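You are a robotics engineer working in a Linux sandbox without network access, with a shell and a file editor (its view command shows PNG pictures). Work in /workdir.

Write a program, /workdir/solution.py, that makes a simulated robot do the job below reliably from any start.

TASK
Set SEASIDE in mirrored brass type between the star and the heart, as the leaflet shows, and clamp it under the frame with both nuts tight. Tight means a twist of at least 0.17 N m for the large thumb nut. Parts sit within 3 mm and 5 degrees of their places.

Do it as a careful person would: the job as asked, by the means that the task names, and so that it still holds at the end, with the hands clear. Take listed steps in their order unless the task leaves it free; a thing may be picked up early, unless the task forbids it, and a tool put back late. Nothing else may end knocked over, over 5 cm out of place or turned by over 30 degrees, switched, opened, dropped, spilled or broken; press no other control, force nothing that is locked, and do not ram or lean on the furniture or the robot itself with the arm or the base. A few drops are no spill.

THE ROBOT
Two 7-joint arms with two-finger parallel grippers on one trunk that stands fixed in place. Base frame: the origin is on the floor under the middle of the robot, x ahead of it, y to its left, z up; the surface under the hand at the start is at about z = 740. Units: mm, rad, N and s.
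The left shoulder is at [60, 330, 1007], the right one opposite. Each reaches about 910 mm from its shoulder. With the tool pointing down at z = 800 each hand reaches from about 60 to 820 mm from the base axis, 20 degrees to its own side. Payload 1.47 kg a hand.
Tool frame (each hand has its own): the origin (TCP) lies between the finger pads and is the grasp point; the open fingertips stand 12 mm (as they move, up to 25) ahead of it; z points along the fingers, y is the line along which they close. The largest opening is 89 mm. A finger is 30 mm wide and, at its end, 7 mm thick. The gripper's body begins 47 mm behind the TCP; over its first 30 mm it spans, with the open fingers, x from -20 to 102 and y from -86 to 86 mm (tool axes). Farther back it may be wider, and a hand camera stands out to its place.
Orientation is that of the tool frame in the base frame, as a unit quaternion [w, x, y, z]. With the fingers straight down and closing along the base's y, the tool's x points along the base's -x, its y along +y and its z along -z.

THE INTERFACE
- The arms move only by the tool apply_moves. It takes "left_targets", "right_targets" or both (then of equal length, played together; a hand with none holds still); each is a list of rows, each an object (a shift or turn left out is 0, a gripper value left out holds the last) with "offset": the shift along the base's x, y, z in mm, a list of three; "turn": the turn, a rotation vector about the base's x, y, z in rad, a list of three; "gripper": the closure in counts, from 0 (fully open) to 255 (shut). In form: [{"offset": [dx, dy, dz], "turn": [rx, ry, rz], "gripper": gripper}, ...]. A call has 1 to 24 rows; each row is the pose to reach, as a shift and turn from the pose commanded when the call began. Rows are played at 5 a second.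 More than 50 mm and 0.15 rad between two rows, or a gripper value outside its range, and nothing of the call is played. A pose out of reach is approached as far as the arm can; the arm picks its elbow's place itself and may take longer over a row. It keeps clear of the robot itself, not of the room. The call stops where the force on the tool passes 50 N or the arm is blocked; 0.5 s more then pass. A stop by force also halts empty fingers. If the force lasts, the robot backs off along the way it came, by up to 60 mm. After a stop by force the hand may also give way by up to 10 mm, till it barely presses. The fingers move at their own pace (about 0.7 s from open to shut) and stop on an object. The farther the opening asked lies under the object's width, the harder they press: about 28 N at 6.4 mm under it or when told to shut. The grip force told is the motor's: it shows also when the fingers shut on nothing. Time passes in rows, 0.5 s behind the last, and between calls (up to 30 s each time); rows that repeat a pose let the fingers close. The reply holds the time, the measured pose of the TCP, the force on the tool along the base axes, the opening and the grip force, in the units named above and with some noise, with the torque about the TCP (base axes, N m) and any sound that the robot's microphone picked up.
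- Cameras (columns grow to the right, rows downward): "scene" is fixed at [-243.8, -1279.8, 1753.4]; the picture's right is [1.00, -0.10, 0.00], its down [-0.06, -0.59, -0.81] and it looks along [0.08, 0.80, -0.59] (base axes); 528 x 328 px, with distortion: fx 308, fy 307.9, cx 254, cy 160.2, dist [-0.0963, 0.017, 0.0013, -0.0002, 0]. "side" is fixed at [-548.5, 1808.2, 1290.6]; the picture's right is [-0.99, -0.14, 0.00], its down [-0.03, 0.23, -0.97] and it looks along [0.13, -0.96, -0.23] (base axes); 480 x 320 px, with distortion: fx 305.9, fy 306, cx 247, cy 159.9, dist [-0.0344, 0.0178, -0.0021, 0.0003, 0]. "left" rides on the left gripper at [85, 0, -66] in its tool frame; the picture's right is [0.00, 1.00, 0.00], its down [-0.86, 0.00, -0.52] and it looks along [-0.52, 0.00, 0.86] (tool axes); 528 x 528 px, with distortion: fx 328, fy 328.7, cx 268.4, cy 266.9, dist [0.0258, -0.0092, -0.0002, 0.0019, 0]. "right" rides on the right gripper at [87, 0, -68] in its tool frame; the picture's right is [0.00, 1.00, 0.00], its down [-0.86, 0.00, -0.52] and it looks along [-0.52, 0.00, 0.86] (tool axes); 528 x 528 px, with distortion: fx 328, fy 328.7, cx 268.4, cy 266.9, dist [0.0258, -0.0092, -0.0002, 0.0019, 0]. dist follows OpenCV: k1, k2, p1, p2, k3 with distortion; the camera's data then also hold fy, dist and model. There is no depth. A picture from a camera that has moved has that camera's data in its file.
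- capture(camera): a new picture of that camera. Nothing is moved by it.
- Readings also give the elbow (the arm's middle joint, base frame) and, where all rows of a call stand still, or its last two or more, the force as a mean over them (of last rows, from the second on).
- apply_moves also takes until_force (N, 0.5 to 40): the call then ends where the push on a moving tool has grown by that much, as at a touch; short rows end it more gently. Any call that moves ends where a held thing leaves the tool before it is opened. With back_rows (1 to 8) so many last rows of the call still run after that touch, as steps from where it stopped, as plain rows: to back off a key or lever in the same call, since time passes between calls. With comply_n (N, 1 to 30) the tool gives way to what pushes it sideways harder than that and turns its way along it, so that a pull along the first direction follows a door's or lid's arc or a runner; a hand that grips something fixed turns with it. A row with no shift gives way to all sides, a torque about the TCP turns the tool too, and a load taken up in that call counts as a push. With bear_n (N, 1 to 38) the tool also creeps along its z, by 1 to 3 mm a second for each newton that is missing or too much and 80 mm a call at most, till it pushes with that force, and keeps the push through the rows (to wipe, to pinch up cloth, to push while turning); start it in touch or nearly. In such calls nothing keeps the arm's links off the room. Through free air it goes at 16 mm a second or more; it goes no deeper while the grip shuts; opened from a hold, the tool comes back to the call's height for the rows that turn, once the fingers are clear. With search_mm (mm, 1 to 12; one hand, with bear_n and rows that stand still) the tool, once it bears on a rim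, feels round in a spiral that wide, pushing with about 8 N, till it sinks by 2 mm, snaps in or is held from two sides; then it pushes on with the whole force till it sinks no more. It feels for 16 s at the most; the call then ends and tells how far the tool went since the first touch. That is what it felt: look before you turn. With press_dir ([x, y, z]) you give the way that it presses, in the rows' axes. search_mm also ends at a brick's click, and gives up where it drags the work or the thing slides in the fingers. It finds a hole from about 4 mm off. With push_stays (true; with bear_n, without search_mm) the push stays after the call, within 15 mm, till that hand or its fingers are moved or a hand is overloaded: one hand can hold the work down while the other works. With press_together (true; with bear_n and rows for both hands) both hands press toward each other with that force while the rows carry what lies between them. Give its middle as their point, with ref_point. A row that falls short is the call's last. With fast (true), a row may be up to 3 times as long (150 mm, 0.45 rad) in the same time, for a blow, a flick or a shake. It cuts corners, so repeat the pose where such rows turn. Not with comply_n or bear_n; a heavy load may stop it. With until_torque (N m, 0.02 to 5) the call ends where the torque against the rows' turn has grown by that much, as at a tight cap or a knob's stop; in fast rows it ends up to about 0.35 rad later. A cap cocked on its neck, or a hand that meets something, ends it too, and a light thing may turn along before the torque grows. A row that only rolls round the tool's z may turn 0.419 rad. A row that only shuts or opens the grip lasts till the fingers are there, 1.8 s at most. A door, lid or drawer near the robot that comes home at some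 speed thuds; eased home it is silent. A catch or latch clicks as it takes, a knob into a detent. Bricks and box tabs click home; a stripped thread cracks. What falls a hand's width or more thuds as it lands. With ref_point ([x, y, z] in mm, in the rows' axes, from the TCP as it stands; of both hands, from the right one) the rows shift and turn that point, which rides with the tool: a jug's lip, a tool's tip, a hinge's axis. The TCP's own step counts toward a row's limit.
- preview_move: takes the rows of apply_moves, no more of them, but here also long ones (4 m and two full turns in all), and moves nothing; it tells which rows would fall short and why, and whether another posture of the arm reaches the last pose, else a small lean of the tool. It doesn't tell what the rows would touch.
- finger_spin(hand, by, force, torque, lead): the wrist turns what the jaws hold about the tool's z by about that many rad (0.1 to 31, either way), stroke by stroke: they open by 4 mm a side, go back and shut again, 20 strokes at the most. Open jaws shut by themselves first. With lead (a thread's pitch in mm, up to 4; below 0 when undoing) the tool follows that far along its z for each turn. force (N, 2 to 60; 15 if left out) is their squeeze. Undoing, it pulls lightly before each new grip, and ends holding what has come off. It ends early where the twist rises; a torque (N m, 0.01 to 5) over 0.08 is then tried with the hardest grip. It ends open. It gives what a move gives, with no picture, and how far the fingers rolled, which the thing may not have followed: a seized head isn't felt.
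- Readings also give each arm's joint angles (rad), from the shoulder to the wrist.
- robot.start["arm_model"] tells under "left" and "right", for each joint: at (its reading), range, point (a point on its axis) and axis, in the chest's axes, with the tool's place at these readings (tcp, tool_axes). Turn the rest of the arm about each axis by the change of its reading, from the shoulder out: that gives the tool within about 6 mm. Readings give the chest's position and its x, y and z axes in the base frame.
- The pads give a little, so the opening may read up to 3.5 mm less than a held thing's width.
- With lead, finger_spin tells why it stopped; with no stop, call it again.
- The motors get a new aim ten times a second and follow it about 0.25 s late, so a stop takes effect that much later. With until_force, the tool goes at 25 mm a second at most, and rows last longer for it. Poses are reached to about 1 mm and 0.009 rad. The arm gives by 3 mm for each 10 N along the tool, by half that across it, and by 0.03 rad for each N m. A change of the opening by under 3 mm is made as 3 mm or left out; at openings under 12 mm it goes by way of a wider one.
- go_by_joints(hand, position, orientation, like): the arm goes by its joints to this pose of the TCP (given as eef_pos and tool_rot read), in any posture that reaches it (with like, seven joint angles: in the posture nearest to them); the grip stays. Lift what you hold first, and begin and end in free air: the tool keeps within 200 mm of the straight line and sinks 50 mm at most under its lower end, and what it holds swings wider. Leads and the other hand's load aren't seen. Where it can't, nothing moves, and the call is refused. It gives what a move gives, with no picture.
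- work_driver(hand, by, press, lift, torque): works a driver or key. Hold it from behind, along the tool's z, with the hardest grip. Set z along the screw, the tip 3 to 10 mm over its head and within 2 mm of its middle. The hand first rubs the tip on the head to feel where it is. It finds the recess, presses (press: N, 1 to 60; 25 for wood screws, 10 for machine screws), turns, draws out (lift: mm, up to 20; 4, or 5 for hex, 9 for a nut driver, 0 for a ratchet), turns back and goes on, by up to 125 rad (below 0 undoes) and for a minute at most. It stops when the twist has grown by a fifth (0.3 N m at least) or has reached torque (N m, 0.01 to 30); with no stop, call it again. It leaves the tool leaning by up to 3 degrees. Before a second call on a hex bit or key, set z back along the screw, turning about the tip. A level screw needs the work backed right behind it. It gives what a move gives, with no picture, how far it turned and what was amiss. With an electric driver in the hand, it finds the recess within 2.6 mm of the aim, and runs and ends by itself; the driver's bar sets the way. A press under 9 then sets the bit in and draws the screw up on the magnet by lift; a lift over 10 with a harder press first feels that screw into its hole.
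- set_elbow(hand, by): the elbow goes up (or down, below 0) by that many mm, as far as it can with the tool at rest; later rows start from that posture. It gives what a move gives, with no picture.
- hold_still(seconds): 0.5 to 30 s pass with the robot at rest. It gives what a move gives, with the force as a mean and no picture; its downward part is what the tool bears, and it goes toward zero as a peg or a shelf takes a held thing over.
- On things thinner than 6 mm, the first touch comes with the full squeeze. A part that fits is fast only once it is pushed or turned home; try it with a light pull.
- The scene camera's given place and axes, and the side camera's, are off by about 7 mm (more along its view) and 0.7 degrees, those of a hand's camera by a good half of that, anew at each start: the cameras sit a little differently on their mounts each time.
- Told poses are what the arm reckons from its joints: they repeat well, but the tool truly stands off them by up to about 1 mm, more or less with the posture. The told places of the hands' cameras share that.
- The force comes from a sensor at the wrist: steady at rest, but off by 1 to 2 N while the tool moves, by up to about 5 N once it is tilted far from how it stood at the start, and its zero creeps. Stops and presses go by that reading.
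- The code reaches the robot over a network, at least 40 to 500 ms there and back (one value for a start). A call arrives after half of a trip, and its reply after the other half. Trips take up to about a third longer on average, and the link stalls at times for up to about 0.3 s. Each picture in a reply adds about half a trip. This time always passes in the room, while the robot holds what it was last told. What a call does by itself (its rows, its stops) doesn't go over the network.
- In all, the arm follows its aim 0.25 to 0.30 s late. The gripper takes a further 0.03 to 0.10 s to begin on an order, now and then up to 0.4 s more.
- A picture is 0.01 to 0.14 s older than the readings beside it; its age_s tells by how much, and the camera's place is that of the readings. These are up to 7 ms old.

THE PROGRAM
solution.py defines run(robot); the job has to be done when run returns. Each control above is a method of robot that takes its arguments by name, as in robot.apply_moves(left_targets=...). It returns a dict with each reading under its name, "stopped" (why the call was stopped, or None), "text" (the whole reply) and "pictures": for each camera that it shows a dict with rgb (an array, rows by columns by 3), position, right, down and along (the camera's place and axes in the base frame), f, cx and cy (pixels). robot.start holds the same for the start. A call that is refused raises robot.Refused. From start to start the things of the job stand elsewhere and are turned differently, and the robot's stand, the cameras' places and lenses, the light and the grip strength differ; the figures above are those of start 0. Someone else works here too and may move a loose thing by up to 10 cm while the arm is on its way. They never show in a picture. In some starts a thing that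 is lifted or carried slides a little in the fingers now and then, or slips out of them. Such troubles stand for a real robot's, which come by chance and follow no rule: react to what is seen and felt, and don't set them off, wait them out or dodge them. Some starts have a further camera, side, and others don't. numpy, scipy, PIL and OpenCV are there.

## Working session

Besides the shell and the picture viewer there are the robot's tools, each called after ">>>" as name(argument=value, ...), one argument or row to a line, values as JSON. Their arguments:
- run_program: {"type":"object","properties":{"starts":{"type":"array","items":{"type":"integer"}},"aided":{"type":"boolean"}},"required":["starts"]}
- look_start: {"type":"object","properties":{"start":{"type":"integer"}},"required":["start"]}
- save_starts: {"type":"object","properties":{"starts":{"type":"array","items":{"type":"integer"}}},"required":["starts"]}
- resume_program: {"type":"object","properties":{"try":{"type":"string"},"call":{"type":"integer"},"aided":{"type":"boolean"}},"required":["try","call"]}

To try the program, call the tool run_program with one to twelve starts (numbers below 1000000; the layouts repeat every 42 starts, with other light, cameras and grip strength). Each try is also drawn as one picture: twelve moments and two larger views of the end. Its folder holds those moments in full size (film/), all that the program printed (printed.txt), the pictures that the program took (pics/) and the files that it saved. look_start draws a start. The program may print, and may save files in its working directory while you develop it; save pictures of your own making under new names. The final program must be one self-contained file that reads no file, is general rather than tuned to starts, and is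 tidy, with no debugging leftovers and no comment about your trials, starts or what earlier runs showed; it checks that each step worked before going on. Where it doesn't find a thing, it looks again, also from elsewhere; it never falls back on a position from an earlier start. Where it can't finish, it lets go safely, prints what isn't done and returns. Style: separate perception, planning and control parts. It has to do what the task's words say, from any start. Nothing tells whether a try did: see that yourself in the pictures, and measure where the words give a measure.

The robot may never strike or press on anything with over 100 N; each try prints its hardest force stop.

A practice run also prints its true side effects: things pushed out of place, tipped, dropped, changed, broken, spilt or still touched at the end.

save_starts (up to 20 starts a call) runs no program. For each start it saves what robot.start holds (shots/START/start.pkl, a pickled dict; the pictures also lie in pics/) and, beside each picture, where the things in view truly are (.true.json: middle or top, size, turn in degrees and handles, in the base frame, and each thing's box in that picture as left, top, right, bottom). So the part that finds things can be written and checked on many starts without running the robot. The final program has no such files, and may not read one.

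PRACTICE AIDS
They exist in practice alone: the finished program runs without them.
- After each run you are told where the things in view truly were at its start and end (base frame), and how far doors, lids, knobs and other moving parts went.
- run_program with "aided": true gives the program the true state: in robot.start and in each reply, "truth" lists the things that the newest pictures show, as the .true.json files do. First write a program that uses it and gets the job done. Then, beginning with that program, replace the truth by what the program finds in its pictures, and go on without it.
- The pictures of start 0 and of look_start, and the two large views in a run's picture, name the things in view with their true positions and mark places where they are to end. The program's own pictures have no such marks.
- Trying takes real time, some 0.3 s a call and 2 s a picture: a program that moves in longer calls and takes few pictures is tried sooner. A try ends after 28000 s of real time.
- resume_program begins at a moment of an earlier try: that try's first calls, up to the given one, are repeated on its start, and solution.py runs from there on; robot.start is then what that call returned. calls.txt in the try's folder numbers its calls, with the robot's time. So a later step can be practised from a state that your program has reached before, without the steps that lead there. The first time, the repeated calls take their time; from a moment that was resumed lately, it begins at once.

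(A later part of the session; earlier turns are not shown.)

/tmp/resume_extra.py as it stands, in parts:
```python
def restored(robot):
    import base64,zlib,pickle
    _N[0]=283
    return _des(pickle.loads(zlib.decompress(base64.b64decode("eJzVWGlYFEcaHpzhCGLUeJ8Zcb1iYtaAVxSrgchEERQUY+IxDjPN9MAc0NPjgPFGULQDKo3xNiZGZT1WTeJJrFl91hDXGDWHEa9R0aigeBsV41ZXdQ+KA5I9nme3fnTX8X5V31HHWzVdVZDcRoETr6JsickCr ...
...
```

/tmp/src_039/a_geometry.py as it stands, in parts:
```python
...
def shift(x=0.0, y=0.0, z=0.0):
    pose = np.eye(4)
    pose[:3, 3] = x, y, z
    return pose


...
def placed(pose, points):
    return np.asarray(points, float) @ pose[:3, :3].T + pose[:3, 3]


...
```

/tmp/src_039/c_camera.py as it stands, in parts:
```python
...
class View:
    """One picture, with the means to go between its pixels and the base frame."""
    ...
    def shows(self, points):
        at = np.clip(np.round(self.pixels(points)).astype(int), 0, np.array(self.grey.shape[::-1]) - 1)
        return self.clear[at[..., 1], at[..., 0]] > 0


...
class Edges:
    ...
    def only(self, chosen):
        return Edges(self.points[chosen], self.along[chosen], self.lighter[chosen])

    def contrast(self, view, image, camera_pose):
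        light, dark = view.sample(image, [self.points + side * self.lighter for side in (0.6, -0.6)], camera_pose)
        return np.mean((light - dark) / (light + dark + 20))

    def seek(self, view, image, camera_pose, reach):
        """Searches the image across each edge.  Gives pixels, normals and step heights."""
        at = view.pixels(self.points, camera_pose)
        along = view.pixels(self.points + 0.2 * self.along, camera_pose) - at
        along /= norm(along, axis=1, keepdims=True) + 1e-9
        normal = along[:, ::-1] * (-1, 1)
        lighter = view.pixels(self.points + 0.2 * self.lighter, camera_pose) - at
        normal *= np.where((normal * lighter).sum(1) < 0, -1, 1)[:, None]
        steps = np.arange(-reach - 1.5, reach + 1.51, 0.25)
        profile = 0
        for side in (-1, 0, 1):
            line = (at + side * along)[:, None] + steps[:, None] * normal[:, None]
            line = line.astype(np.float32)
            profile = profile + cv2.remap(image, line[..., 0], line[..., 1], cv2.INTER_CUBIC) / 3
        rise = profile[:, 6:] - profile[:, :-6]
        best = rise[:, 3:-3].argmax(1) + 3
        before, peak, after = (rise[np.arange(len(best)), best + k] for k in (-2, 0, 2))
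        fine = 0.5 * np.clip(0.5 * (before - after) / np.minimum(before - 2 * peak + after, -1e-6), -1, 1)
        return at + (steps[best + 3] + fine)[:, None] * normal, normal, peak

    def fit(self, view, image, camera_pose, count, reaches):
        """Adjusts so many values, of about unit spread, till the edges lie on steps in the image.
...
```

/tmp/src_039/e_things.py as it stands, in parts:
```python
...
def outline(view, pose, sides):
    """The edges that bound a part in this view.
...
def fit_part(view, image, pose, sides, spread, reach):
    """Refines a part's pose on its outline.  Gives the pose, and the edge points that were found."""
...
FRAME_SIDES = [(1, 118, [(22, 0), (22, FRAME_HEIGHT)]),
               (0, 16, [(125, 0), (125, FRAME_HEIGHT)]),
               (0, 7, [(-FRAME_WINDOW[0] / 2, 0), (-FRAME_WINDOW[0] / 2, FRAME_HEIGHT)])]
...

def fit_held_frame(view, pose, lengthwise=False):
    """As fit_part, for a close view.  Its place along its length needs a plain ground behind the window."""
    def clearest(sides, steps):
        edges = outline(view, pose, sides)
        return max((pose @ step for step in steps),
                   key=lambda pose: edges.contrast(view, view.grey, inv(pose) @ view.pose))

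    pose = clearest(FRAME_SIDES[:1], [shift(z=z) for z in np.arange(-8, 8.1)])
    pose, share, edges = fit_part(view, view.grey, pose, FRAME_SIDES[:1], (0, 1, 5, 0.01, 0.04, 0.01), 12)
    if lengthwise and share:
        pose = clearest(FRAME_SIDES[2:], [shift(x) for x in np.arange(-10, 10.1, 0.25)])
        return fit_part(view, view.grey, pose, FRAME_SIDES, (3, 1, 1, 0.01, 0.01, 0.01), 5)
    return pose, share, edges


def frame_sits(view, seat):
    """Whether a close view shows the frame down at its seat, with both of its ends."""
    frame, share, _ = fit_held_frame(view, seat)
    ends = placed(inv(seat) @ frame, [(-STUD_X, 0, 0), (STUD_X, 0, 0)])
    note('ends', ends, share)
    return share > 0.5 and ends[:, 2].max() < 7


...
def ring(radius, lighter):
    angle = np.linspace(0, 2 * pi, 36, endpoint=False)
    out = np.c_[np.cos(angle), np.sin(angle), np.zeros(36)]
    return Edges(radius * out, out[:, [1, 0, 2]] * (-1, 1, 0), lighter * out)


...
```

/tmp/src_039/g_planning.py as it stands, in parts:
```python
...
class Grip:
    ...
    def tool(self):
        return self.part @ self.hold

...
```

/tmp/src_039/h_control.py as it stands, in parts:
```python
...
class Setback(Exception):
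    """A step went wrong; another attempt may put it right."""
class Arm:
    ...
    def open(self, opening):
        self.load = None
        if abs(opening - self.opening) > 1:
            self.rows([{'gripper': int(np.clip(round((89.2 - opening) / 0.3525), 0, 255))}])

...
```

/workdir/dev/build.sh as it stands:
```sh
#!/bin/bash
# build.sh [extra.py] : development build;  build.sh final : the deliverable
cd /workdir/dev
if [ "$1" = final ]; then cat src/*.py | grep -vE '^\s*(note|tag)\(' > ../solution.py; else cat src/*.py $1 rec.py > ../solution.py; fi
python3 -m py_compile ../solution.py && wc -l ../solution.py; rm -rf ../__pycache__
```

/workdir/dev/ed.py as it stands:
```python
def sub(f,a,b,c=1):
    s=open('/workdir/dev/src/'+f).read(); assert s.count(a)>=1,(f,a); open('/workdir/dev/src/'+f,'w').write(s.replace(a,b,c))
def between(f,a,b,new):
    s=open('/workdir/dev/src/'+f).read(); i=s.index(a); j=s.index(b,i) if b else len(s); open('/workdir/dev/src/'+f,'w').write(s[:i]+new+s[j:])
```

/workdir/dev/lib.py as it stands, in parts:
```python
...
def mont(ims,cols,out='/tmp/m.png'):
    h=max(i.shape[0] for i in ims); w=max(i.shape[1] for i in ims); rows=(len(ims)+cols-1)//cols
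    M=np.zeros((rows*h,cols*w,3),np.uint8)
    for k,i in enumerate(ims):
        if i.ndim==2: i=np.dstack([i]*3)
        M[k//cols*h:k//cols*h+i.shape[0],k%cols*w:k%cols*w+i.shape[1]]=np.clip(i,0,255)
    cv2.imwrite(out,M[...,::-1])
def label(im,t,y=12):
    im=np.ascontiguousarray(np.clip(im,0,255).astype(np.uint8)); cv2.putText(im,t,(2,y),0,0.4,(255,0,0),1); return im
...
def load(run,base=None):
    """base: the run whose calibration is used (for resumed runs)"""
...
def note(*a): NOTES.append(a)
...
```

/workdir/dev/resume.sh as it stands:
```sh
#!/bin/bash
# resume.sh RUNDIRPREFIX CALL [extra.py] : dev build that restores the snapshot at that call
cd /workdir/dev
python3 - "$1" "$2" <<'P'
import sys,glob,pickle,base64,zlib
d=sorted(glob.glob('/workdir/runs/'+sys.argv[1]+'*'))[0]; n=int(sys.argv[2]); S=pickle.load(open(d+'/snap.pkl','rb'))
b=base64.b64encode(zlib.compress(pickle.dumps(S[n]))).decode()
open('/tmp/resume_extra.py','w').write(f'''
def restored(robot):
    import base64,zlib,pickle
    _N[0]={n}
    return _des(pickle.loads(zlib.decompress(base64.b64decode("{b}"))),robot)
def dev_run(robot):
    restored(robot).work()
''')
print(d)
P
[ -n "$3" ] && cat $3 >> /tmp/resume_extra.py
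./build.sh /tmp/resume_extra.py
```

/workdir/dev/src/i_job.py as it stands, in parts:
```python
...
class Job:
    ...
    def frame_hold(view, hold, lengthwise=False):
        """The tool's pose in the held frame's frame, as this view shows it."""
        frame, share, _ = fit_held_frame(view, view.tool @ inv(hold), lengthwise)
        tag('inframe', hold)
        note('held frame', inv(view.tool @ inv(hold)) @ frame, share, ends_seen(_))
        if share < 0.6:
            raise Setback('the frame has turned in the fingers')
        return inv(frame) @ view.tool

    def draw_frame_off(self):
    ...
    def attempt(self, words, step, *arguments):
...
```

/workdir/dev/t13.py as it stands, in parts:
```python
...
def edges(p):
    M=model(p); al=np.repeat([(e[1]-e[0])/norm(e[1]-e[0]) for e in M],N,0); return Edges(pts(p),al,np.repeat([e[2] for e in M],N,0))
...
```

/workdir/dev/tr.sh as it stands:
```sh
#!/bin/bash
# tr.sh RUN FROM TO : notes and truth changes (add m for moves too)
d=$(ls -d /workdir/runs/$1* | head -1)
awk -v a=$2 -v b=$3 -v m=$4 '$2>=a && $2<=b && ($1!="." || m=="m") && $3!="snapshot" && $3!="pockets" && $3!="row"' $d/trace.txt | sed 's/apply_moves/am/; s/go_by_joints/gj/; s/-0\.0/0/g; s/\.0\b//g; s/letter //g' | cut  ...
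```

```bash
cd /workdir/dev; cat > hf.py <<'E'
from lib import *
def mkview(s):
    c=object.__new__(Camera); c.mount=c.told_mount=s['mount']; c.wood_warmth=s['ww']; c.wood_yellowness=s['wy']
    return View(dict(rgb=s['rgb'],f=s['f'][0],fy=s['f'][1],cx=s['c'][0],cy=s['c'][1],dist=s['dist']),c,s['tool'],s['opening'])
def cases():
    for f in sorted(glob.glob('/tmp/hf_*.pkl')):
        yield f[8:-4],pickle.load(open(f,'rb'))
E
cat > /tmp/b.py <<'E'
from hf import *
import json
base=pickle.load(open('/tmp/hf_045_start337.pkl','rb'))[0]
V=load('045_start337'); told=[v for v in V.values() if v.side=='right'][0].camera.told_mount
d='/workdir/runs/044_start337/pics/'
for n in (248,393,536,677,818,958):
    j=json.load(open(d+f'{n}_right.json')); pose=shift(*j['position']); pose[:3,:3]=Rotation.from_matrix(np.column_stack([j['right'],j['down'],j['along']])).as_matrix()
    s=dict(base); s['rgb']=cv2.imread(d+f'{n}_right.png')[...,::-1].copy(); s['tool']=pose@inv(told); s['n']=n
    pickle.dump([s],open(f'/tmp/hf_044_337_{n}.pkl','wb'))
for run,seq in cases():
    s=seq[0]; v=mkview(s); p0=v.tool@inv(s['hold'])
    cur,share,e=fit_held_frame(v,p0,True)
    pose,sh0,_=fit_held_frame(v,p0,False)
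    xs=np.arange(-10,10.1,0.1)
    def curve(edges): return np.array([edges.contrast(v,v.grey,inv(pose@shift(x))@v.pose) for x in xs])
    w=outline(v,pose,FRAME_SIDES[2:]); eye=placed(inv(pose),v.pose[:3,3]); sg=np.sign(eye[0])
    near=w.only(w.points[:,0]*sg>0); far=w.only(w.points[:,0]*sg<0)
    cn=curve(near); cf=curve(far) if len(far.points) else xs*0
    best=None
    for r in (3.25,3.5,3.75,4.0):
        h=ring(r,-1); h.points=h.points+(sg*112,0,0)
        # the rim that hides the ground: lower on the side away from the camera, upper on the near side
        h.points[:,2]=np.where(((h.points-eye)[:,:2]*(-h.lighter[:,:2])).sum(1)>0,0,6)
        ok=v.shows(placed(pose,h.points))
        if ok.sum()<8: continue
        c=curve(h.only(ok))
        if best is None or c.max()>best[0]: best=(c.max(),xs[c.argmax()],r,ok.sum())
    print('%-14s eye %6.1f %5.1f cur %5.2f | near %5.2f (%.2f) far %5.2f (%.2f) | hole'%(run,eye[0],eye[2],(inv(pose)@cur)[0,3],xs[cn.argmax()],cn.max(),xs[cf.argmax()],cf.max()), best and '%5.2f (%.2f) r%.2f n%d'%(best[1],best[0],best[2],best[3]), '%.2f'%sh0)
E
./py /tmp/b.py
```

```text
020_start10    eye -101.3  80.4 cur  0.09 | near  0.40 (0.13) far -10.00 (0.00) | hole -0.40 (0.25) r3.75 n17 1.00
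020_start5     eye -103.0  83.7 cur -0.34 | near -0.00 (0.17) far -10.00 (0.00) | hole -1.00 (0.27) r4.00 n23 0.99
020_start6     eye -104.4  86.9 cur  1.21 | near  1.60 (0.18) far -10.00 (0.00) | hole  1.10 (0.27) r3.50 n27 1.00
020_start7     eye -100.5  79.1 cur -0.17 | near  0.10 (0.15) far -10.00 (0.00) | hole  0.10 (0.28) r3.25 n9 1.00
020_start9     eye -103.8  87.3 cur -0.45 | near -0.20 (0.18) far -10.00 (0.00) | hole -0.70 (0.29) r3.75 n29 0.98
021_start11    eye  -99.1  84.0 cur -0.16 | near  0.10 (0.13) far -10.00 (0.00) | hole None 0.89
021_start12    eye -101.3  82.8 cur -0.99 | near -0.60 (0.14) far -10.00 (0.00) | hole -1.20 (0.28) r3.50 n17 0.97
021_start13    eye -103.9  91.5 cur -0.12 | near  0.20 (0.18) far -10.00 (0.00) | hole -0.20 (0.28) r3.50 n31 1.00
021_start14    eye -107.8  89.8 cur  0.56 | near  0.70 (0.29) far  2.00 (0.49) | hole  0.80 (0.37) r3.75 n33 1.00
021_start16    eye -116.1  72.1 cur -0.79 | near -0.50 (0.34) far  1.10 (0.40) | hole -0.10 (0.10) r4.00 n21 0.90
021_start17    eye -100.7  84.9 cur  0.07 | near  0.20 (0.10) far -10.00 (0.00) | hole  0.10 (0.23) r3.50 n14 1.00
021_start4     eye  -95.2  79.8 cur  0.23 | near -0.10 (0.18) far -10.00 (0.00) | hole None 0.96
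024_start15    eye -126.3  87.9 cur  0.23 | near  0.40 (0.41) far  1.10 (0.59) | hole  0.60 (0.21) r3.75 n36 0.95
024_start18    eye -100.8  89.9 cur -0.42 | near -0.20 (0.14) far -10.00 (0.00) | hole -0.80 (0.28) r3.75 n19 1.00
024_start19    eye -101.4  84.7 cur -0.14 | near -0.00 (0.26) far -10.00 (0.00) | hole -0.40 (0.31) r4.00 n14 0.87
024_start20    eye -102.0  85.1 cur -4.77 | near -4.70 (0.24) far -10.00 (0.00) | hole  6.70 (0.01) r3.25 n21 0.93
024_start22    eye  -95.9  82.8 cur -1.49 | near -1.20 (0.20) far -10.00 (0.00) | hole None 0.91
024_start23    eye -101.7  89.4 cur -0.09 | near  0.20 (0.13) far -10.00 (0.00) | hole -0.20 (0.28) r3.50 n21 1.00
024_start24    eye -102.7  91.3 cur  4.25 | near  1.90 (0.27) far  4.20 (0.57) | hole  1.50 (0.30) r3.75 n23 0.97
024_start25    eye  -97.6  83.4 cur -0.22 | near  0.10 (0.17) far -10.00 (0.00) | hole None 0.97
024_start8     eye -101.8  87.3 cur -0.78 | near -0.70 (0.15) far -10.00 (0.00) | hole -1.00 (0.30) r3.75 n21 0.98
029_start14    eye -108.7  89.5 cur  2.08 | near  1.20 (0.29) far  2.90 (0.56) | hole  1.30 (0.36) r3.75 n36 0.96
029_start22    eye  -96.9  88.7 cur -1.90 | near -1.70 (0.31) far -10.00 (0.00) | hole None 0.85
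029_start28    eye  -97.2  94.2 cur -0.89 | near -0.60 (0.21) far -10.00 (0.00) | hole -1.60 (0.34) r4.00 n25 0.98
029_start29    eye -101.7  89.5 cur  0.24 | near  0.50 (0.18) far -10.00 (0.00) | hole -0.10 (0.33) r3.75 n21 0.82
032_start1     eye -103.5  81.5 cur  0.61 | near  0.60 (0.29) far -10.00 (0.00) | hole  1.40 (0.39) r3.25 n9 1.00
032_start31    eye  -97.1  75.0 cur -3.06 | near -2.80 (0.22) far -10.00 (0.00) | hole None 1.00
032_start32    eye -101.9  85.0 cur -0.70 | near -0.40 (0.23) far -10.00 (0.00) | hole -1.10 (0.34) r3.75 n19 1.00
032_start33    eye -106.5  88.7 cur  1.12 | near  1.20 (0.21) far -10.00 (0.00) | hole  1.20 (0.24) r3.75 n36 1.00
032_start34    eye -102.9  85.4 cur  0.65 | near  1.00 (0.22) far -10.00 (0.00) | hole -0.00 (0.34) r4.00 n21 1.00
032_start35    eye -102.5  89.6 cur  0.06 | near -0.20 (0.10) far -10.00 (0.00) | hole -0.40 (0.23) r3.75 n25 0.96
032_start36    eye  -96.9  83.7 cur -1.58 | near -1.30 (0.17) far -10.00 (0.00) | hole None 0.97
032_start37    eye -102.9  83.7 cur  0.23 | near  0.50 (0.16) far -10.00 (0.00) | hole  0.10 (0.27) r3.50 n27 1.00
032_start38    eye -103.8  90.6 cur  2.10 | near  2.30 (0.25) far -10.00 (0.00) | hole  2.10 (0.27) r4.00 n31 0.89
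032_start39    eye -106.9  92.5 cur  0.66 | near  0.90 (0.18) far -10.00 (0.00) | hole  0.40 (0.24) r3.75 n36 0.99
032_start40    eye -103.1  86.7 cur  1.02 | near  0.60 (0.17) far -10.00 (0.00) | hole  0.90 (0.26) r3.50 n24 1.00
032_start41    eye -100.7  85.4 cur -1.29 | near -1.00 (0.18) far -0.00 (0.47) | hole None 0.92
038_start210   eye -103.3  77.8 cur -0.23 | near  0.10 (0.24) far -10.00 (0.00) | hole -0.60 (0.34) r3.75 n12 0.93
038_start211   eye -102.7  77.4 cur  0.93 | near  1.30 (0.30) far -10.00 (0.00) | hole None 1.00
038_start212   eye -103.9  84.5 cur  0.18 | near  0.10 (0.26) far -10.00 (0.00) | hole -0.10 (0.31) r3.75 n25 1.00
038_start213   eye -104.3  83.5 cur  1.08 | near  1.30 (0.19) far -10.00 (0.00) | hole  0.70 (0.23) r3.75 n25 0.99
038_start214   eye -103.9  89.7 cur  0.16 | near  0.40 (0.16) far -10.00 (0.00) | hole  0.10 (0.28) r3.50 n36 0.99
038_start215   eye -106.6  92.5 cur  1.12 | near  1.40 (0.26) far -10.00 (0.00) | hole  1.10 (0.29) r3.50 n36 0.99
038_start216   eye -101.0  88.1 cur -0.43 | near -0.10 (0.14) far -10.00 (0.00) | hole -0.80 (0.29) r3.75 n19 1.00
038_start217   eye -103.8  85.6 cur  0.67 | near  0.90 (0.23) far -10.00 (0.00) | hole  0.30 (0.29) r3.75 n27 0.96
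038_start218   eye  -96.5  76.9 cur -0.52 | near -0.20 (0.08) far -10.00 (0.00) | hole None 1.00
038_start219   eye  -96.8  79.8 cur  0.17 | near  0.60 (0.08) far -10.00 (0.00) | hole None 0.99
038_start220   eye  -96.6  78.2 cur -0.70 | near -0.50 (0.07) far -10.00 (0.00) | hole None 0.97
038_start221   eye -104.1  82.7 cur  1.67 | near  1.90 (0.20) far -10.00 (0.00) | hole  1.50 (0.25) r3.50 n27 1.00
039_start222   eye -102.3  86.4 cur  0.41 | near  0.10 (0.26) far -10.00 (0.00) | hole  0.30 (0.36) r3.50 n23 1.00
039_start223   eye -104.0  89.0 cur  0.78 | near  1.00 (0.18) far -10.00 (0.00) | hole  0.40 (0.28) r3.75 n30 0.99
039_start224   eye  -98.4  82.6 cur  0.17 | near  0.50 (0.24) far  1.20 (0.53) | hole None 1.00
039_start225   eye -120.1  70.6 cur -0.70 | near -0.90 (0.38) far -10.00 (0.00) | hole -0.50 (0.25) r4.00 n36 0.78
039_start226   eye -123.3  78.9 cur -2.52 | near -2.30 (0.36) far -10.00 (0.00) | hole -2.20 (0.17) r4.00 n36 0.81
039_start227   eye  -97.5  82.2 cur -1.13 | near -1.30 (0.13) far -10.00 (0.00) | hole None 0.99
039_start228   eye  -99.3  86.0 cur  0.18 | near  0.50 (0.10) far -10.00 (0.00) | hole -0.00 (0.26) r3.75 n9 0.99
039_start229   eye -102.0  85.7 cur  0.73 | near  1.00 (0.11) far -10.00 (0.00) | hole  0.10 (0.21) r4.00 n20 1.00
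039_start230   eye -109.0  85.7 cur -1.12 | near -1.00 (0.22) far -10.00 (0.00) | hole -1.30 (0.18) r4.00 n36 0.95
039_start231   eye -105.4  85.4 cur  0.01 | near  0.10 (0.28) far -10.00 (0.00) | hole -0.30 (0.32) r3.75 n36 0.93
039_start232   eye -102.5  82.9 cur -0.81 | near -0.50 (0.17) far -10.00 (0.00) | hole -0.80 (0.25) r3.50 n21 0.98
039_start233   eye -104.3  88.7 cur  1.46 | near  1.70 (0.17) far -10.00 (0.00) | hole  1.40 (0.28) r3.50 n33 1.00
043_start246   eye -100.6  85.1 cur  0.78 | near  0.50 (0.19) far -10.00 (0.00) | hole  0.70 (0.33) r3.50 n14 1.00
043_start247   eye -101.6  86.9 cur  0.28 | near  0.60 (0.17) far -10.00 (0.00) | hole -0.20 (0.26) r3.75 n21 1.00
043_start248   eye  -97.6  82.2 cur -1.19 | near -0.90 (0.12) far -10.00 (0.00) | hole None 0.94
043_start249   eye -102.0  87.1 cur  0.61 | near  0.90 (0.14) far -10.00 (0.00) | hole  0.50 (0.27) r3.75 n23 1.00
043_start250   eye -100.5  77.7 cur -0.44 | near -0.20 (0.12) far -10.00 (0.00) | hole -0.70 (0.27) r3.75 n9 1.00
043_start251   eye -106.8  83.7 cur  0.57 | near  0.80 (0.29) far -10.00 (0.00) | hole  0.10 (0.31) r4.00 n23 0.94
043_start263   eye -106.6  88.8 cur  1.04 | near  1.40 (0.19) far -10.00 (0.00) | hole  0.60 (0.20) r3.75 n36 0.97
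043_start272   eye  -97.3  76.8 cur -2.01 | near -1.70 (0.20) far -10.00 (0.00) | hole None 0.98
044_337_248    eye -108.7  85.7 cur  3.57 | near  1.20 (0.30) far  5.00 (0.38) | hole  1.40 (0.40) r3.75 n25 1.00
044_337_393    eye -103.9  91.9 cur  9.25 | near  1.80 (0.16) far  9.70 (0.17) | hole  1.00 (0.26) r3.50 n29 0.96
044_337_536    eye -103.7  92.1 cur 10.00 | near  2.00 (0.15) far  9.90 (0.16) | hole  1.30 (0.26) r3.50 n29 0.96
044_337_677    eye -103.9  91.8 cur 10.00 | near  2.60 (0.14) far 10.00 (0.16) | hole  1.80 (0.25) r3.50 n29 0.96
044_337_818    eye -104.0  91.7 cur  9.75 | near  2.40 (0.13) far  9.80 (0.15) | hole  1.60 (0.25) r3.50 n29 0.96
044_337_958    eye -106.9  85.0 cur  4.50 | near  1.20 (0.30) far  4.50 (0.37) | hole  1.30 (0.39) r3.75 n25 0.97
045_start332   eye -103.5  85.1 cur  1.08 | near  1.20 (0.21) far -10.00 (0.00) | hole  0.80 (0.27) r3.75 n25 1.00
045_start337   eye -107.0  84.7 cur  5.50 | near  1.60 (0.31) far  5.50 (0.39) | hole  1.80 (0.39) r3.75 n25 0.99
```

```bash
cd /workdir/dev; cp -r src /tmp/src_044; python3 - <<'E'
from ed import *
between('e_things.py','def fit_held_frame','def frame_sits','''def fit_held_frame(view, pose):
    """As fit_part, for a close view of the frame's long sides.  Its place along its length stays as it is."""
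    edges = outline(view, pose, FRAME_SIDES[:1])
    pose = edges.clearest(view, [pose @ shift(z=z) for z in np.arange(-8, 8.1)])
    return fit_part(view, view.grey, pose, FRAME_SIDES[:1], (0, 1, 5, 0.01, 0.04, 0.01), 12)


def fit_lengthwise(view, frame):
    """Moves a held frame along its length to fit the near end of its window, which needs a plain ground behind it."""
    ends = outline(view, frame, FRAME_SIDES[2:])
    edges = ends.only(ends.points[:, 0] * placed(inv(frame), view.pose[:3, 3])[0] > 0)
    frame = edges.clearest(view, [frame @ shift(x) for x in np.arange(-10, 10.1, 0.25)])
    (x,), _ = edges.fit(view, view.grey, lambda v: inv(frame @ shift(*v)) @ view.pose, 1, (3, 2))
    return frame @ shift(x)


''')
sub('c_camera.py','''    def seek(self''','''    def clearest(self, view, poses):
        return max(poses, key=lambda pose: self.contrast(view, view.grey, inv(pose) @ view.pose))

    def seek(self''')
sub('i_job.py','''        frame, share, _ = fit_held_frame(view, view.tool @ inv(hold), lengthwise)
''','''        frame, share, _ = fit_held_frame(view, view.tool @ inv(hold))
''')
sub('i_job.py','''            raise Setback('the frame has turned in the fingers')
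        return inv(frame) @ view.tool''','''            raise Setback('the frame has turned in the fingers')
        note('lengthwise', lengthwise and (inv(frame) @ fit_lengthwise(view, frame))[0, 3])
        return inv(fit_lengthwise(view, frame) if lengthwise else frame) @ view.tool''')
E
sed -n 160,190p src/e_things.py; cat > /tmp/b.py <<'E'
from hf import *
D=[]
for run,seq in cases():
    s=seq[0]; v=mkview(s); p0=v.tool@inv(s['hold'])
    pose,sh0,_=fit_held_frame(v,p0)
    new=(inv(pose)@fit_lengthwise(v,pose))[0,3]
    xs=np.arange(-10,10.1,0.1); eye=placed(inv(pose),v.pose[:3,3]); sg=np.sign(eye[0])
    h=ring(3.7,-1); h.points=h.points+(sg*112,0,0)
    h.points[:,2]=np.where(((h.points-eye)[:,:2]*(-h.lighter[:,:2])).sum(1)>0,0,6)
    ok=v.shows(placed(pose@shift(new),h.points)); hx=np.nan
    if ok.sum()>26:
        h=h.only(ok); p=pose@shift(new); val,f=h.fit(v,v.grey,lambda u: inv(p@shift(*u))@v.pose,2,(4,3,2)); hx=val[0]; D.append(val)
    # roll with a free fit
    fr,sh,_=fit_part(v,v.grey,pose@shift(new),FRAME_SIDES[:1]+[(1,90,[(-10,0),(-10,6)])],(0,1,3,0.1,0.02,0.01),5)
    if abs(hx)>0.5 or '337' in run or sh0<0.85: print('%-14s new %5.2f hole-new %5.2f share %.2f'%(run,new,hx,sh0),P(inv(pose)@fr),'%.2f'%sh)
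D=np.array(D); print(len(D),D.mean(0),D.std(0),abs(D).max(0))
E
./py /tmp/b.py
```

```text
    flank = holder @ shift(0, -HOLDER_SIZE[1] / 2, POCKET_Z / 2) @ turn(x=pi / 2)
    points = placed(flank, sheet(80, 30, 1.0))
    red, green, blue = np.moveaxis(view.sample(view.rgb, points), -1, 0)
    label = (red > 1.35 * green) & (red - green > 2 * (green - blue)) & view.shows(points)
    return label.sum() > 150 and placed(inv(flank), view.pose[:3, 3])[2] > 0


def fit_held_frame(view, pose):
    """As fit_part, for a close view of the frame's long sides.  Its place along its length stays as it is."""
    edges = outline(view, pose, FRAME_SIDES[:1])
    pose = edges.clearest(view, [pose @ shift(z=z) for z in np.arange(-8, 8.1)])
    return fit_part(view, view.grey, pose, FRAME_SIDES[:1], (0, 1, 5, 0.01, 0.04, 0.01), 12)


def fit_lengthwise(view, frame):
    """Moves a held frame along its length to fit the near end of its window, which needs a plain ground behind it."""
    ends = outline(view, frame, FRAME_SIDES[2:])
    edges = ends.only(ends.points[:, 0] * placed(inv(frame), view.pose[:3, 3])[0] > 0)
    frame = edges.clearest(view, [frame @ shift(x) for x in np.arange(-10, 10.1, 0.25)])
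    (x,), _ = edges.fit(view, view.grey, lambda v: inv(frame @ shift(*v)) @ view.pose, 1, (3, 2))
    return frame @ shift(x)


def frame_sits(view, seat):
    """Whether a close view shows the frame down at its seat, with both of its ends."""
    frame, share, _ = fit_held_frame(view, seat)
    ends = placed(inv(seat) @ frame, [(-STUD_X, 0, 0), (STUD_X, 0, 0)])
    note('ends', ends, share)
    return share > 0.5 and ends[:, 2].max() < 7


029_start22    new -1.90 hole-new   nan share 0.85 <-1.89 -0.00 0.40|0.35 -0.12 -0.01> 0.94
029_start29    new  0.25 hole-new   nan share 0.82 <0.25 0.01 0.23|-0.61 -0.02 0.03> 0.84
039_start225   new -0.69 hole-new -0.00 share 0.78 <-0.69 0.21 0.42|-5.40 -0.08 0.03> 0.74
039_start226   new -2.53 hole-new  0.05 share 0.81 <-2.52 -0.08 0.61|5.65 -0.13 -0.00> 0.75
044_337_248    new  1.13 hole-new  0.04 share 1.00 <1.14 0.00 0.42|0.87 -0.12 -0.00> 0.87
044_337_393    new  1.66 hole-new -0.64 share 0.96 <1.66 -0.05 -0.66|-3.84 0.17 -0.01> 0.95
044_337_536    new  1.90 hole-new -0.61 share 0.96 <1.90 -0.06 -0.66|-4.40 0.15 -0.00> 0.93
044_337_677    new  2.46 hole-new -0.63 share 0.96 <2.46 -0.05 -0.58|-4.66 0.15 -0.00> 0.94
044_337_818    new  2.22 hole-new -0.59 share 0.96 <2.22 -0.06 -0.59|-5.33 0.17 -0.01> 0.93
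044_337_958    new  1.09 hole-new  0.03 share 0.97 <1.10 0.01 0.46|1.21 -0.12 -0.00> 0.90
045_start337   new  1.67 hole-new -0.02 share 0.99 <1.68 -0.00 0.45|1.43 -0.10 -0.00> 0.88
33 [-0.06 -0.01] [0.21 0.03] [0.64 0.1 ]
```

```bash
cd /workdir/dev; cat rec.py; grep -n -vE "apply_moves" ../runs/044_start337/calls.txt | sed -n '/^1[89][0-9]:/,/^400:/p' | cut -d: -f2 | head -60 | tr '\n' ';'; wc -l ../runs/044_start337/calls.txt; grep snapshot ../runs/045_start337/trace.txt | cut -c1-60 | tr '\n' ';'
```

```text
# ---- development recorder ----
import pickle as _pk, traceback as _tb, time as _tm
_LOG=[]; _OUT=open('trace.txt','w'); _N=[0]; _TRUTH={}
def _f(a):
    if isinstance(a,np.ndarray) and a.shape==(4,4):
        e=np.degrees(Rotation.from_matrix(a[:3,:3]).as_euler('xyz')); return '<%.1f %.1f %.1f|%.1f %.1f %.1f>'%(*a[:3,3],*e)
    if isinstance(a,(np.ndarray,list,tuple)): return '['+' '.join(_f(x) for x in a)+']'
    if isinstance(a,(float,np.floating)): return '%.2f'%a
    if isinstance(a,Type): return a.glyph+_f(a.pose)
    return str(a)
def note(*a): print('#',_N[0],*map(_f,a),file=_OUT,flush=True)
_SNAP={}
def _ser(o):
    if isinstance(o,_Rec): return ('@robot',)
    if isinstance(o,(np.ndarray,np.generic,int,float,str,bool,type(None))): return o.copy() if isinstance(o,np.ndarray) else o
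    if isinstance(o,dict): return {k:_ser(v) for k,v in o.items() if k not in('pictures','truth','text')}
    if isinstance(o,(list,tuple,set)): return type(o)(_ser(v) for v in o)
    return ('@obj',type(o).__name__,_ser(vars(o)))
def _des(o,robot):
    if isinstance(o,tuple) and len(o) and isinstance(o[0],str) and o[0]=='@robot': return robot
    if isinstance(o,tuple) and len(o) and isinstance(o[0],str) and o[0]=='@obj':
        x=object.__new__(globals()[o[1]]); vars(x).update(_des(o[2],robot)); return x
    if isinstance(o,dict): return {k:_des(v,robot) for k,v in o.items()}
    if isinstance(o,(list,tuple,set)): return type(o)(_des(v,robot) for v in o)
    return o
def tag(*a):
    if a[0]=='snapshot': _SNAP[_N[0]]=_ser(a[1]); note('snapshot',*a[1].steps[0][1:]); return
    _LOG[-1].setdefault('tags',[]).append(_ser(a))
class _Rec:
    def __init__(s,r):
        s._r=r; s.start=r.start; s.Refused=r.Refused; _LOG.append(dict(name='start',n=0,reply=r.start))
    def __getattr__(s,name):
        f=getattr(s._r,name)
        def g(**k):
            _N[0]+=1; r=f(**k)
            _LOG.append(dict(name=name,n=_N[0],reply=r))
            if name=='capture':
                ch=[]
                for t in r.get('truth',[]):
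                    key=(t['name'],tuple(t.get('centre',())),t.get('yaw'),t.get('tilt'))
                    if key not in _TRUTH and len(_TRUTH)>0: ch.append('%s%s y%s t%s'%key)
                    _TRUTH[key]=1
                if ch: print('T',_N[0],'; '.join(ch),file=_OUT)
            elif name!='hold_still':
                h=k.get('hand') or ('left' if 'left_targets' in k else 'right')
                ex=[l for l in r['text'].split('\n') if not l.startswith(('left','right','chest','time','the commanded','stopped'))]
                print('.',_N[0],name,h[0],{a:b for a,b in k.items() if not isinstance(b,list) and a!='hand'} or '',r['time'],r[h+'_eef_pos'],'F',r[h+'_force'],'w',r[h+'_gripper_width'],r[h+'_finger_force'],(r['stopped'] or '').split('; the commanded')[0].replace('stopped in ','').replace(' (left hand)','').replace(' (right hand)','').replace('the force on the tool changed by as much as was asked','TOUCH'),ex or '',file=_OUT,flush=True)
            return r
        return g
_run=run
def run(robot):
    try: (globals().get('dev_run') or _run)(_Rec(robot))
    except Exception:
        _tb.print_exc(file=_OUT); print(_tb.format_exc()[-90:])
    _OUT.flush(); _pk.dump(_LOG,open('log.pkl','wb')); _pk.dump(_SNAP,open('snap.pkl','wb'))
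180 310.1 s capture;181 313.0 s go_by_joints;182 314.3 s hold_still;183 314.6 s capture;189 327.2 s hold_still;190 327.5 s capture;196 339.2 s hold_still;197 339.5 s capture;198 343.3 s go_by_joints;199 346.2 s go_by_joints;201 350.0 s hold_still;202 350.3 s capture;209 365.1 s hold_still;210 365.5 s capture;212 371.5 s hold_still;213 372.0 s capture;215 374.8 s hold_still;216 375.1 s capture;248 421.8 s hold_still;249 422.1 s capture;251 424.5 s hold_still;252 424.9 s capture;254 427.8 s hold_still;255 428.2 s capture;287 475.2 s hold_still;288 475.5 s capture;290 478.0 s hold_still;291 478.3 s capture;293 481.2 s hold_still;294 481.5 s capture;326 529.3 s hold_still;327 529.5 s capture;332 541.1 s go_by_joints;334 543.7 s hold_still;335 544.0 s capture;336 546.6 s go_by_joints;338 549.1 s hold_still;339 549.4 s capture;346 563.1 s hold_still;347 563.5 s capture;349 569.6 s hold_still;350 569.9 s capture;352 572.9 s hold_still;353 573.2 s capture;385 619.1 s hold_still;386 619.4 s capture;388 621.8 s hold_still;389 622.1 s capture;391 625.2 s hold_still;392 625.5 s capture;424 671.0 s hold_still;425 671.3 s capture;427 673.8 s hold_still;428 674.1 s capture;430 677.1 s hold_still;431 677.4 s capture;463 723.5 s hold_still;464 723.8 s capture;469 737.7 s go_by_joints;471 740.2 s hold_still;1112 ../runs/044_start337/calls.txt
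# 0 snapshot survey;# 14 snapshot place_holder;# 35 snapshot find_front;# 38 snapshot set_type 0;# 58 snapshot set_type 1;# 77 snapshot set_type 2;# 85 snapshot set_type 2;# 116 snapshot set_type 3;# 133 snapshot set_type 4;# 150 snapshot set_type 5;# 167 snapshot set_type 6;# 184 snapshot set_type 7;# 204 snapshot set_type 8;# 221 snapshot lay_frame;# 260 snapshot put_nut -1;# 283 snapshot put_nut 1;# 302 snapshot tighten 1;# 361 snapshot tighten -1;# 420 snapshot tighten 1;# 451 snapshot check_work;# 455 snapshot withdraw;
```

```bash
cd /workdir/dev; cat > /tmp/x.py <<'E'
def dev_run(robot):
    job=restored(robot); job.bench.frame=None
    for a in (job.left,job.right):
        a.reply=robot.start; a.aim=a.pose; a.load=None
    job.right.focus=job.right.pose
    job.attempt(*job.steps[0]); job.attempt(*job.steps[-1]); print('ok')
E
./resume.sh 045_start337 221 /tmp/x.py
```

```text
/workdir/runs/045_start337
2042 ../solution.py
```

>>> resume_program(
  try="044_start337",
  call=331,
  aided=true,
)

```text
start 337: the program ran to its end; ended at 590 s after 31 calls; force stops 0; side effects: none; picture: runs/046_start337/film.png
truly, at the start (base frame, mm): type holder middle [575.0, -133.0, 760.0], turned -14.0 degrees; star type middle [612.0, 118.0, 760.0], turned -90.0 degrees; letter s type middle [684.0, 178.0, 760.0], turned 90.0 degrees; letter e type middle [540.0, 298.0, 760.0], turned -82.0 degrees; letter a type middle [540.0, 118.0, 760.0], turned -90.0 degrees; letter s type middle [612.0, 238.0, 760.0], turned 0.0 degrees; letter i type middle [540.0, 238.0, 760.0], turned -96.0 degrees; letter d type middle [689.0, 256.0, 760.0], turned -129.0 degrees; letter e type middle [612.0, 178.0, 760.0], turned 180.0 degrees; heart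 type middle [540.0, 178.0, 760.0], turned -85.0 degrees; clamp frame middle [661.0, -385.0, 756.0], turned -66.0 degrees; large thumb nut middle [544.0, -321.0, 758.0], turned -91.0 degrees; large thumb nut middle [543.0, -401.0, 758.0], turned -91.0 degrees; type board middle [610.0, 220.0, 744.0], turned -90.0 degrees; letter t type middle [612.0, 298.0, 760.0], turned 85.0 degrees; letter f type middle [684.0, 118.0, 760.0], turned -90.0 degrees
truly, at the end (base frame, mm): type holder middle [401.0, -5.0, 760.0], turned -90.0 degrees; star type middle [401.0, -89.0, 766.0], turned -90.0 degrees; letter s type middle [402.0, -6.0, 766.0], turned 90.0 degrees; letter e type middle [402.0, 58.0, 766.0], turned -90.0 degrees; letter a type middle [402.0, -26.0, 766.0], turned -90.0 degrees; letter s type middle [401.0, -69.0, 766.0], turned -90.0 degrees; letter i type middle [402.0, 16.0, 766.0], turned -90.0 degrees; letter d type middle [402.0, 36.0, 766.0], turned -90.0 degrees; letter e type middle [402.0, -47.0, 766.0], turned -90.0 degrees; heart type middle [402.0, 78.0, 766.0], turned -90.0 degrees; clamp frame middle [402.0, -5.0, 763.0], turned -90.0 degrees; large thumb nut middle [544.0, -321.0, 758.0], turned -91.0 degrees; large thumb nut middle [543.0, -401.0, 758.0], turned -91.0 degrees; eyelet tin middle [515.0, -625.0, 755.0], turned -84.0 degrees; red tape gun middle [399.0, -728.0, 769.0], turned 0.0 degrees; clamp board middle [588.0, -391.0, 748.0], turned -91.0 degrees
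ok
```

```bash
cd /workdir/dev; W=230 ./tr.sh 046 0 1000
```

```text
T 227 star type(401, -89, 766) y-90 t0; s type(402, -6, 766) y90 t0; e type(402, 58, 766) y-90 t0; a type(402, -26, 766) y-90 t0; s type(401, -69, 766) y-90 t0; i type(402, 16, 766) y-90 t0; d type(402, 36, 766) y-90 t0; e type(40
# 227 frame <646.1 -390.2 750.9|0 0 114.3> 0.96 0.96 0.99 2 True
# 227 plan <646.1 -390.2 750.9|0 0 -65.7> <-15 0 17.9|180 0 180> 74 3.72
# 231 frame <646.1 -390.3 750.9|0 0 114.2> 0.93 0.87 0.94 2 True
# 231 plan <646.1 -390.3 750.9|0 0 -65.8> <-15 0 17.9|180 0 180> 74 0.86
T 239 clamp frame(646, -390, 799) y-66 t13
# 239 held frame <0 0.4 -2.3|0 0.4 0> 0.96 0
# 239 lengthwise 0.75
T 242 clamp frame(400, -4, 796) y-90 t12; type board(610, 220, 744) y-90 t0; f type(684, 118, 760) y-90 t0
# 242 held frame <0 0 0|0 0 0> 0.92 0
# 242 lengthwise False
# 242 off <-1.9 -1.3 29.7|0 0.3 0.1>
T 245 clamp frame(401, -6, 790) y-90 t12
# 245 held frame <0 0 0|0 0 0> 0.91 0
# 245 lengthwise False
# 245 off <-0.1 -0.2 23.7|0 0.3 0.1>
# 247 insert 0 1.06 <0.2 0.3 -1.1|0.1 0.3 -0.1>
T 250 clamp frame(402, -5, 763) y-90 t0
# 250 ends [[-112.00 -0.16 0.45] [112.00 0.09 -1.19]] 1.00
```

```bash
cd /workdir/dev; cat ../runs/044_start332/printed.txt; ls ../runs/044_start332/pics | grep png | sort -n | head -32 | tr '\n' ' '; grep -vE "apply_moves|hold_still" ../runs/044_start332/calls.txt | head -44 | tr '\n' ';'; W=200 ./tr.sh 045_start332 0 62
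```

```text
Trying again to set type 1 (heart), because the type does not go into its pocket.
Trying again to set type 5 (S), because a part slipped out of the left hand.
Trying again to set type 7 (E), because a part slipped out of the left hand.
Trying again to put on the first nut, because a part slipped out of the right hand.
SEASIDE is set and clamped.
000_left.png 000_right.png 000_scene.png 000_side.png 005_right.png 009_right.png 014_left.png 018_left.png 022_left.png 029_right.png 047_left.png 051_left.png 055_left.png 060_left.png 070_left.png 118_left.png 123_left.png 126_left.png 131_left.png 140_left.png 148_left.png 151_left.png 160_left.png 167_left.png 171_left.png 183_left.png 191_left.png 199_left.png 202_left.png 210_left.png 218_left.png 221_left.png 1 6.5 s go_by_joints;2 8.8 s go_by_joints;4 10.5 s capture;5 12.1 s go_by_joints;7 13.8 s capture;8 17.3 s go_by_joints;9 19.2 s go_by_joints;11 20.9 s capture;12 22.6 s go_by_joints;14 24.4 s capture;15 28.4 s go_by_joints;17 30.2 s capture;18 33.6 s go_by_joints;19 37.1 s go_by_joints;22 40.9 s capture;32 69.6 s go_by_joints;33 72.6 s go_by_joints;35 74.4 s capture;36 76.6 s go_by_joints;38 78.3 s capture;39 82.6 s go_by_joints;41 84.4 s capture;42 88.0 s go_by_joints;45 91.3 s capture;53 109.0 s capture;90 174.5 s go_by_joints;93 177.6 s capture;94 181.7 s go_by_joints;97 185.0 s capture;98 188.2 s go_by_joints;100 190.0 s capture;101 193.2 s go_by_joints;104 196.7 s capture;112 214.5 s capture;119 226.6 s capture;120 229.4 s go_by_joints;122 231.2 s capture;129 246.1 s capture;136 258.3 s capture;137 263.1 s go_by_joints;139 264.9 s capture;148 288.2 s go_by_joints;150 289.9 s capture;157 303.2 s capture;T 4 star type(712, 168, 760) y-90 t0; s type(782, 239, 760) y91 t0; e type(642, 332, 760) y51 t0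; a type(640, 168, 760) y-90 t0; s type(712, 288, 760) y0 t0; i type(640, 288, 760) y-96 t0; d type(784,
# 7 frame <742.9 -343.2 753.3|0 0 86.5> 0.93 0.94 0.94 2 True
T 11 t type(712, 348, 760) y85 t0; type board(710, 270, 744) y-90 t0
# 14 survey <742.9 -343.2 753.3|0 0 86.5> [<656.5 -337.7 747.3|0 0 0> <645.9 -267.2 747.3|0 0 0>] 12
# 18 plan <680.2 -38.4 740|0 0 143.8> <0 0 25.3|180 0 0> 72 4.15
T 22 f type(784, 168, 760) y-90 t0; title stamp leaflet(974, -42, 873) y-88 t0
# 22 holder <682.3 -39.9 740|0 0 144.2> 0.97
# 22 plan <682.3 -39.9 740|0 0 144.2> <0 0 25.3|180 0 0> 72 2.03
T 35 type holder(402, -9, 760) y90 t0; brown carton left bottom flap(388, -850, 750) yNone tNone
# 35 work <399.6 -7.1 740|0 0 89.7>
# 41 plan <636.8 229.5 747.3|0 0 -85.3> <7 0 34.5|180 0 0> 30 9.61
T 45 r type(784, 348, 760) y-90 t0
# 45 plan <639.1 227.6 747.3|0 0 -84.9> <7 0 34.5|180 0 0> 30 8.10
T 53 heart type(399, -182, 802) y89 t0
# 55 insert 0 0.10 <-0.2 0 -0.1|0 0 -0.1>
T 60 heart type(402, -94, 766) y90 t0
# 60 plan <714.6 243.5 747.3|0 0 73.1> <7 0 34.5|180 0 0> 30 2.88
```

```bash
cd /workdir/dev; cat > /tmp/b.py <<'E'
from lib import *
d='/workdir/runs/044_start332/pics/'
ims=[]
for n in (55,60,70,118,123,126,131,140,148):
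    im=cv2.imread(d+f'{n:03d}_left.png')[...,::-1]
    ims.append(label(im,str(n)))
mont(ims,3)
E
./py /tmp/b.py; sed -n 50,92p ../runs/044_start332/calls.txt | cut -d' ' -f1,2 | tr '\n' ';'; cat src/f_bench.py
```

```text
50 105.7;51 107.1;52 108.5;53 109.0;54 111.0;55 113.9;56 115.3;57 117.2;58 118.6;59 120.6;60 122.0;61 123.6;62 125.0;63 126.6;64 128.1;65 130.0;66 131.5;67 133.3;68 134.7;69 136.5;70 137.9;71 139.6;72 140.9;73 142.7;74 144.0;75 145.8;76 147.2;77 148.9;78 150.3;79 152.1;80 153.5;81 155.3;82 156.7;83 158.5;84 159.8;85 164.9;86 166.4;87 169.5;88 170.8;89 172.5;90 174.5;91 175.8;92 177.1;

# ======================================================================================
# Perception: what is known of the table
# ======================================================================================

def types_in_pockets(types, holder, slack):
    """For each place seen to hold its type the right way round, how far that is from the pocket's middle."""
    offsets = {}
    for found in types:
        period = pi if found.glyph in HALF_TURN_GLYPHS else 2 * pi
        for place, glyph in enumerate(ROW):
            offset = inv(pocket(holder, place)) @ found.pose
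            if glyph == found.glyph and norm(offset[:2, 3]) < slack and abs(wrap(yaw_of(offset), period)) < radians(5):
                offsets[place] = offset[:2, 3]
    return offsets


def align_to_row(view, holder, offsets):
    """The holder's pose as its types tell it.  Those seen from straight above count most."""
    places = np.array(list(offsets))
    along, across = np.array(list(offsets.values())).T
    points = np.array([pocket(np.eye(4), place)[:3, 3] for place in places])
    sizes = view.pixel_size(placed(holder, points + (0, 0, TYPE_HEIGHT)))
    weights = (sizes.min() / sizes) ** 2
    slope = 0.0
    if np.ptp(places) >= 4:
        slope = np.polyfit(points[:, 0], across, 1, w=weights)[0]
    return holder @ level(np.average(along, weights=weights ** 6),
                          np.average(across - slope * points[:, 0], weights=weights), 0, slope)


class Bench:
    """The places of the parts, as last seen."""

    def __init__(self):
        self.holder = None
        self.frame = None
        self.types = []     # the loose ones
        self.nuts = []
        self.filled = 0     # how many types are set
        self.framed = False
        self.screwed = set()    # the ends of the holder that have their nut
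        self.failed_grips = []
        self.area = None    # least and greatest x and y of the part of the table that the job takes up
        self.gap = None     # the y of the gap between the board of the types and that of the frame

    def loose_parts(self):
        return [*self.nuts, *(t.pose for t in self.types)]

    def note_area(self):
        places = np.array([(WORK_X - 80, 0), *(pose[:2, 3] for pose in [self.frame, *self.loose_parts()])])
        self.area = places.min(0), places.max(0)
        self.gap = (np.mean([t.pose[1, 3] for t in self.types]) + self.frame[1, 3]) / 2

    def in_area(self, point, margin):
        low, high = self.area
        return np.all((point[:2] > low - margin) & (point[:2] < high + margin))

    def on_holder(self, pose):
        return self.holder is not None and within(placed(inv(self.holder), pose[:3, 3]), *np.add(HOLDER_SIZE, 10))

    def by_holder(self, frame):
        """Whether the frame lies so near to the holder that it may rest on it."""
        corners = placed(inv(self.holder) @ frame, sheet(*FRAME_SIZE, 11))
        return within(corners, *np.add(HOLDER_SIZE, 16)).any()

    def is_loose(self, view, pose, height):
        """Whether a part, seen as if it stood at this pose, can't just as well stand on the holder."""
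        raised = moved_to_floor(view, pose, height, TABLE_Z + NUT_SEAT_Z)
        return not self.on_holder(pose) and not self.on_holder(raised)

    @staticmethod
    def is_stale(view, pose, seen):
        """Whether this view shows a place well enough to replace what was known of it."""
        points = placed(pose, sheet(36, 36, 18) + (0, 0, TYPE_FACE_Z))
        plain = view.shows(points).all() and view.pixel_size(pose[:3, 3]) < 1.0
        return plain or any(apart(pose, other) < 15 for other in seen)

    def note_types(self, view):
        seen = [t for t in standing_types(view) if self.is_loose(view, t.pose, TYPE_HEIGHT)]
        self.types = seen + [t for t in self.types if not self.is_stale(view, t.pose, [s.pose for s in seen])]

    def note_nuts(self, view):
        seen = [nut for nut in standing_nuts(view) if self.is_loose(view, nut, NUT_HEIGHT)]
        self.nuts = seen + [nut for nut in self.nuts if not self.is_stale(view, nut, seen)]

    def note_row(self, view, filled):
        """Refines the holder's pose, taking it to hold that many types.

        Gives the places whose types are seen to sit right, or None if the holder isn't where it was.
        """
        types = find_types(view, self.holder[2, 3] + POCKET_Z)
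        offsets = types_in_pockets(types, self.holder, 8)
        middle = np.median(list(offsets.values()) or [(0, 0)], 0)
        offsets = {place: offset for place, offset in offsets.items() if norm(offset - middle) < 2.2}
        holder = align_to_row(view, self.holder, offsets) if offsets else self.holder
        if filled < len(ROW):
            holder = fit_pockets(view, holder, range(filled, len(ROW)))
            if holder is None:
                return None
            offsets = types_in_pockets(types, holder, 3)
        elif not offsets:
            return None
        note('row', *(f'{place}:{x:.1f},{y:.1f}' for place, (x, y) in offsets.items()))
        self.holder = holder
        return set(offsets)

    def forget(self, pose):
        self.types = [t for t in self.types if apart(t.pose, pose) > 1]
        self.nuts = [nut for nut in self.nuts if apart(nut, pose) > 1]

    def brass_parts(self):
        """Each as its pose and its shape."""
        return [*((t.pose, TYPE_SHAPE) for t in self.types),
                *((nut, NUT_SHAPE) for nut in self.nuts),
                *((pocket(self.holder, place), TYPE_SHAPE) for place in range(self.filled)),
                *((self.holder @ shift(end * STUD_X, 0, NUT_SEAT_Z + rise), NUT_SHAPE)
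                  for end in self.screwed for rise in (0, THREAD_TURNS * THREAD_PITCH))]

    def strays(self, view):
        """The places of brass parts that neither stand free nor sit where they belong."""
        known = [placed(pose, piece) for pose, shape in self.brass_parts() for piece in shape.pieces]
        low, high = (find_strays(view, known, TABLE_Z + z) for z in (15, STUD_Z))
        places = [p for p in high if self.on_holder(shift(*p))]
        places += [p for p in low if self.in_area(p, 100) and all(norm(p[:2] - q[:2]) > 35 for q in places)]
        note('strays', places)
        return places

    def obstacles(self):
        """Each as its pose and its length, width and height."""
        pieces = [(pose, piece) for pose, shape in self.brass_parts() for piece in shape.pieces]
        pieces += [(self.holder, box(*HOLDER_SIZE, 0, POCKET_Z)), (self.holder, box(*RIM_SIZE, 0, RIM_Z))]
        pieces += [(self.holder @ shift(end * STUD_X), cylinder(NUT_BORE, 0, STUD_Z)) for end in (-1, 1)]
        if self.framed:
            pieces.append((self.holder, box(*FRAME_SIZE, 0, NUT_SEAT_Z)))
        return [(pose, piece.max(0) * (2, 2, 1)) for pose, piece in pieces]
```

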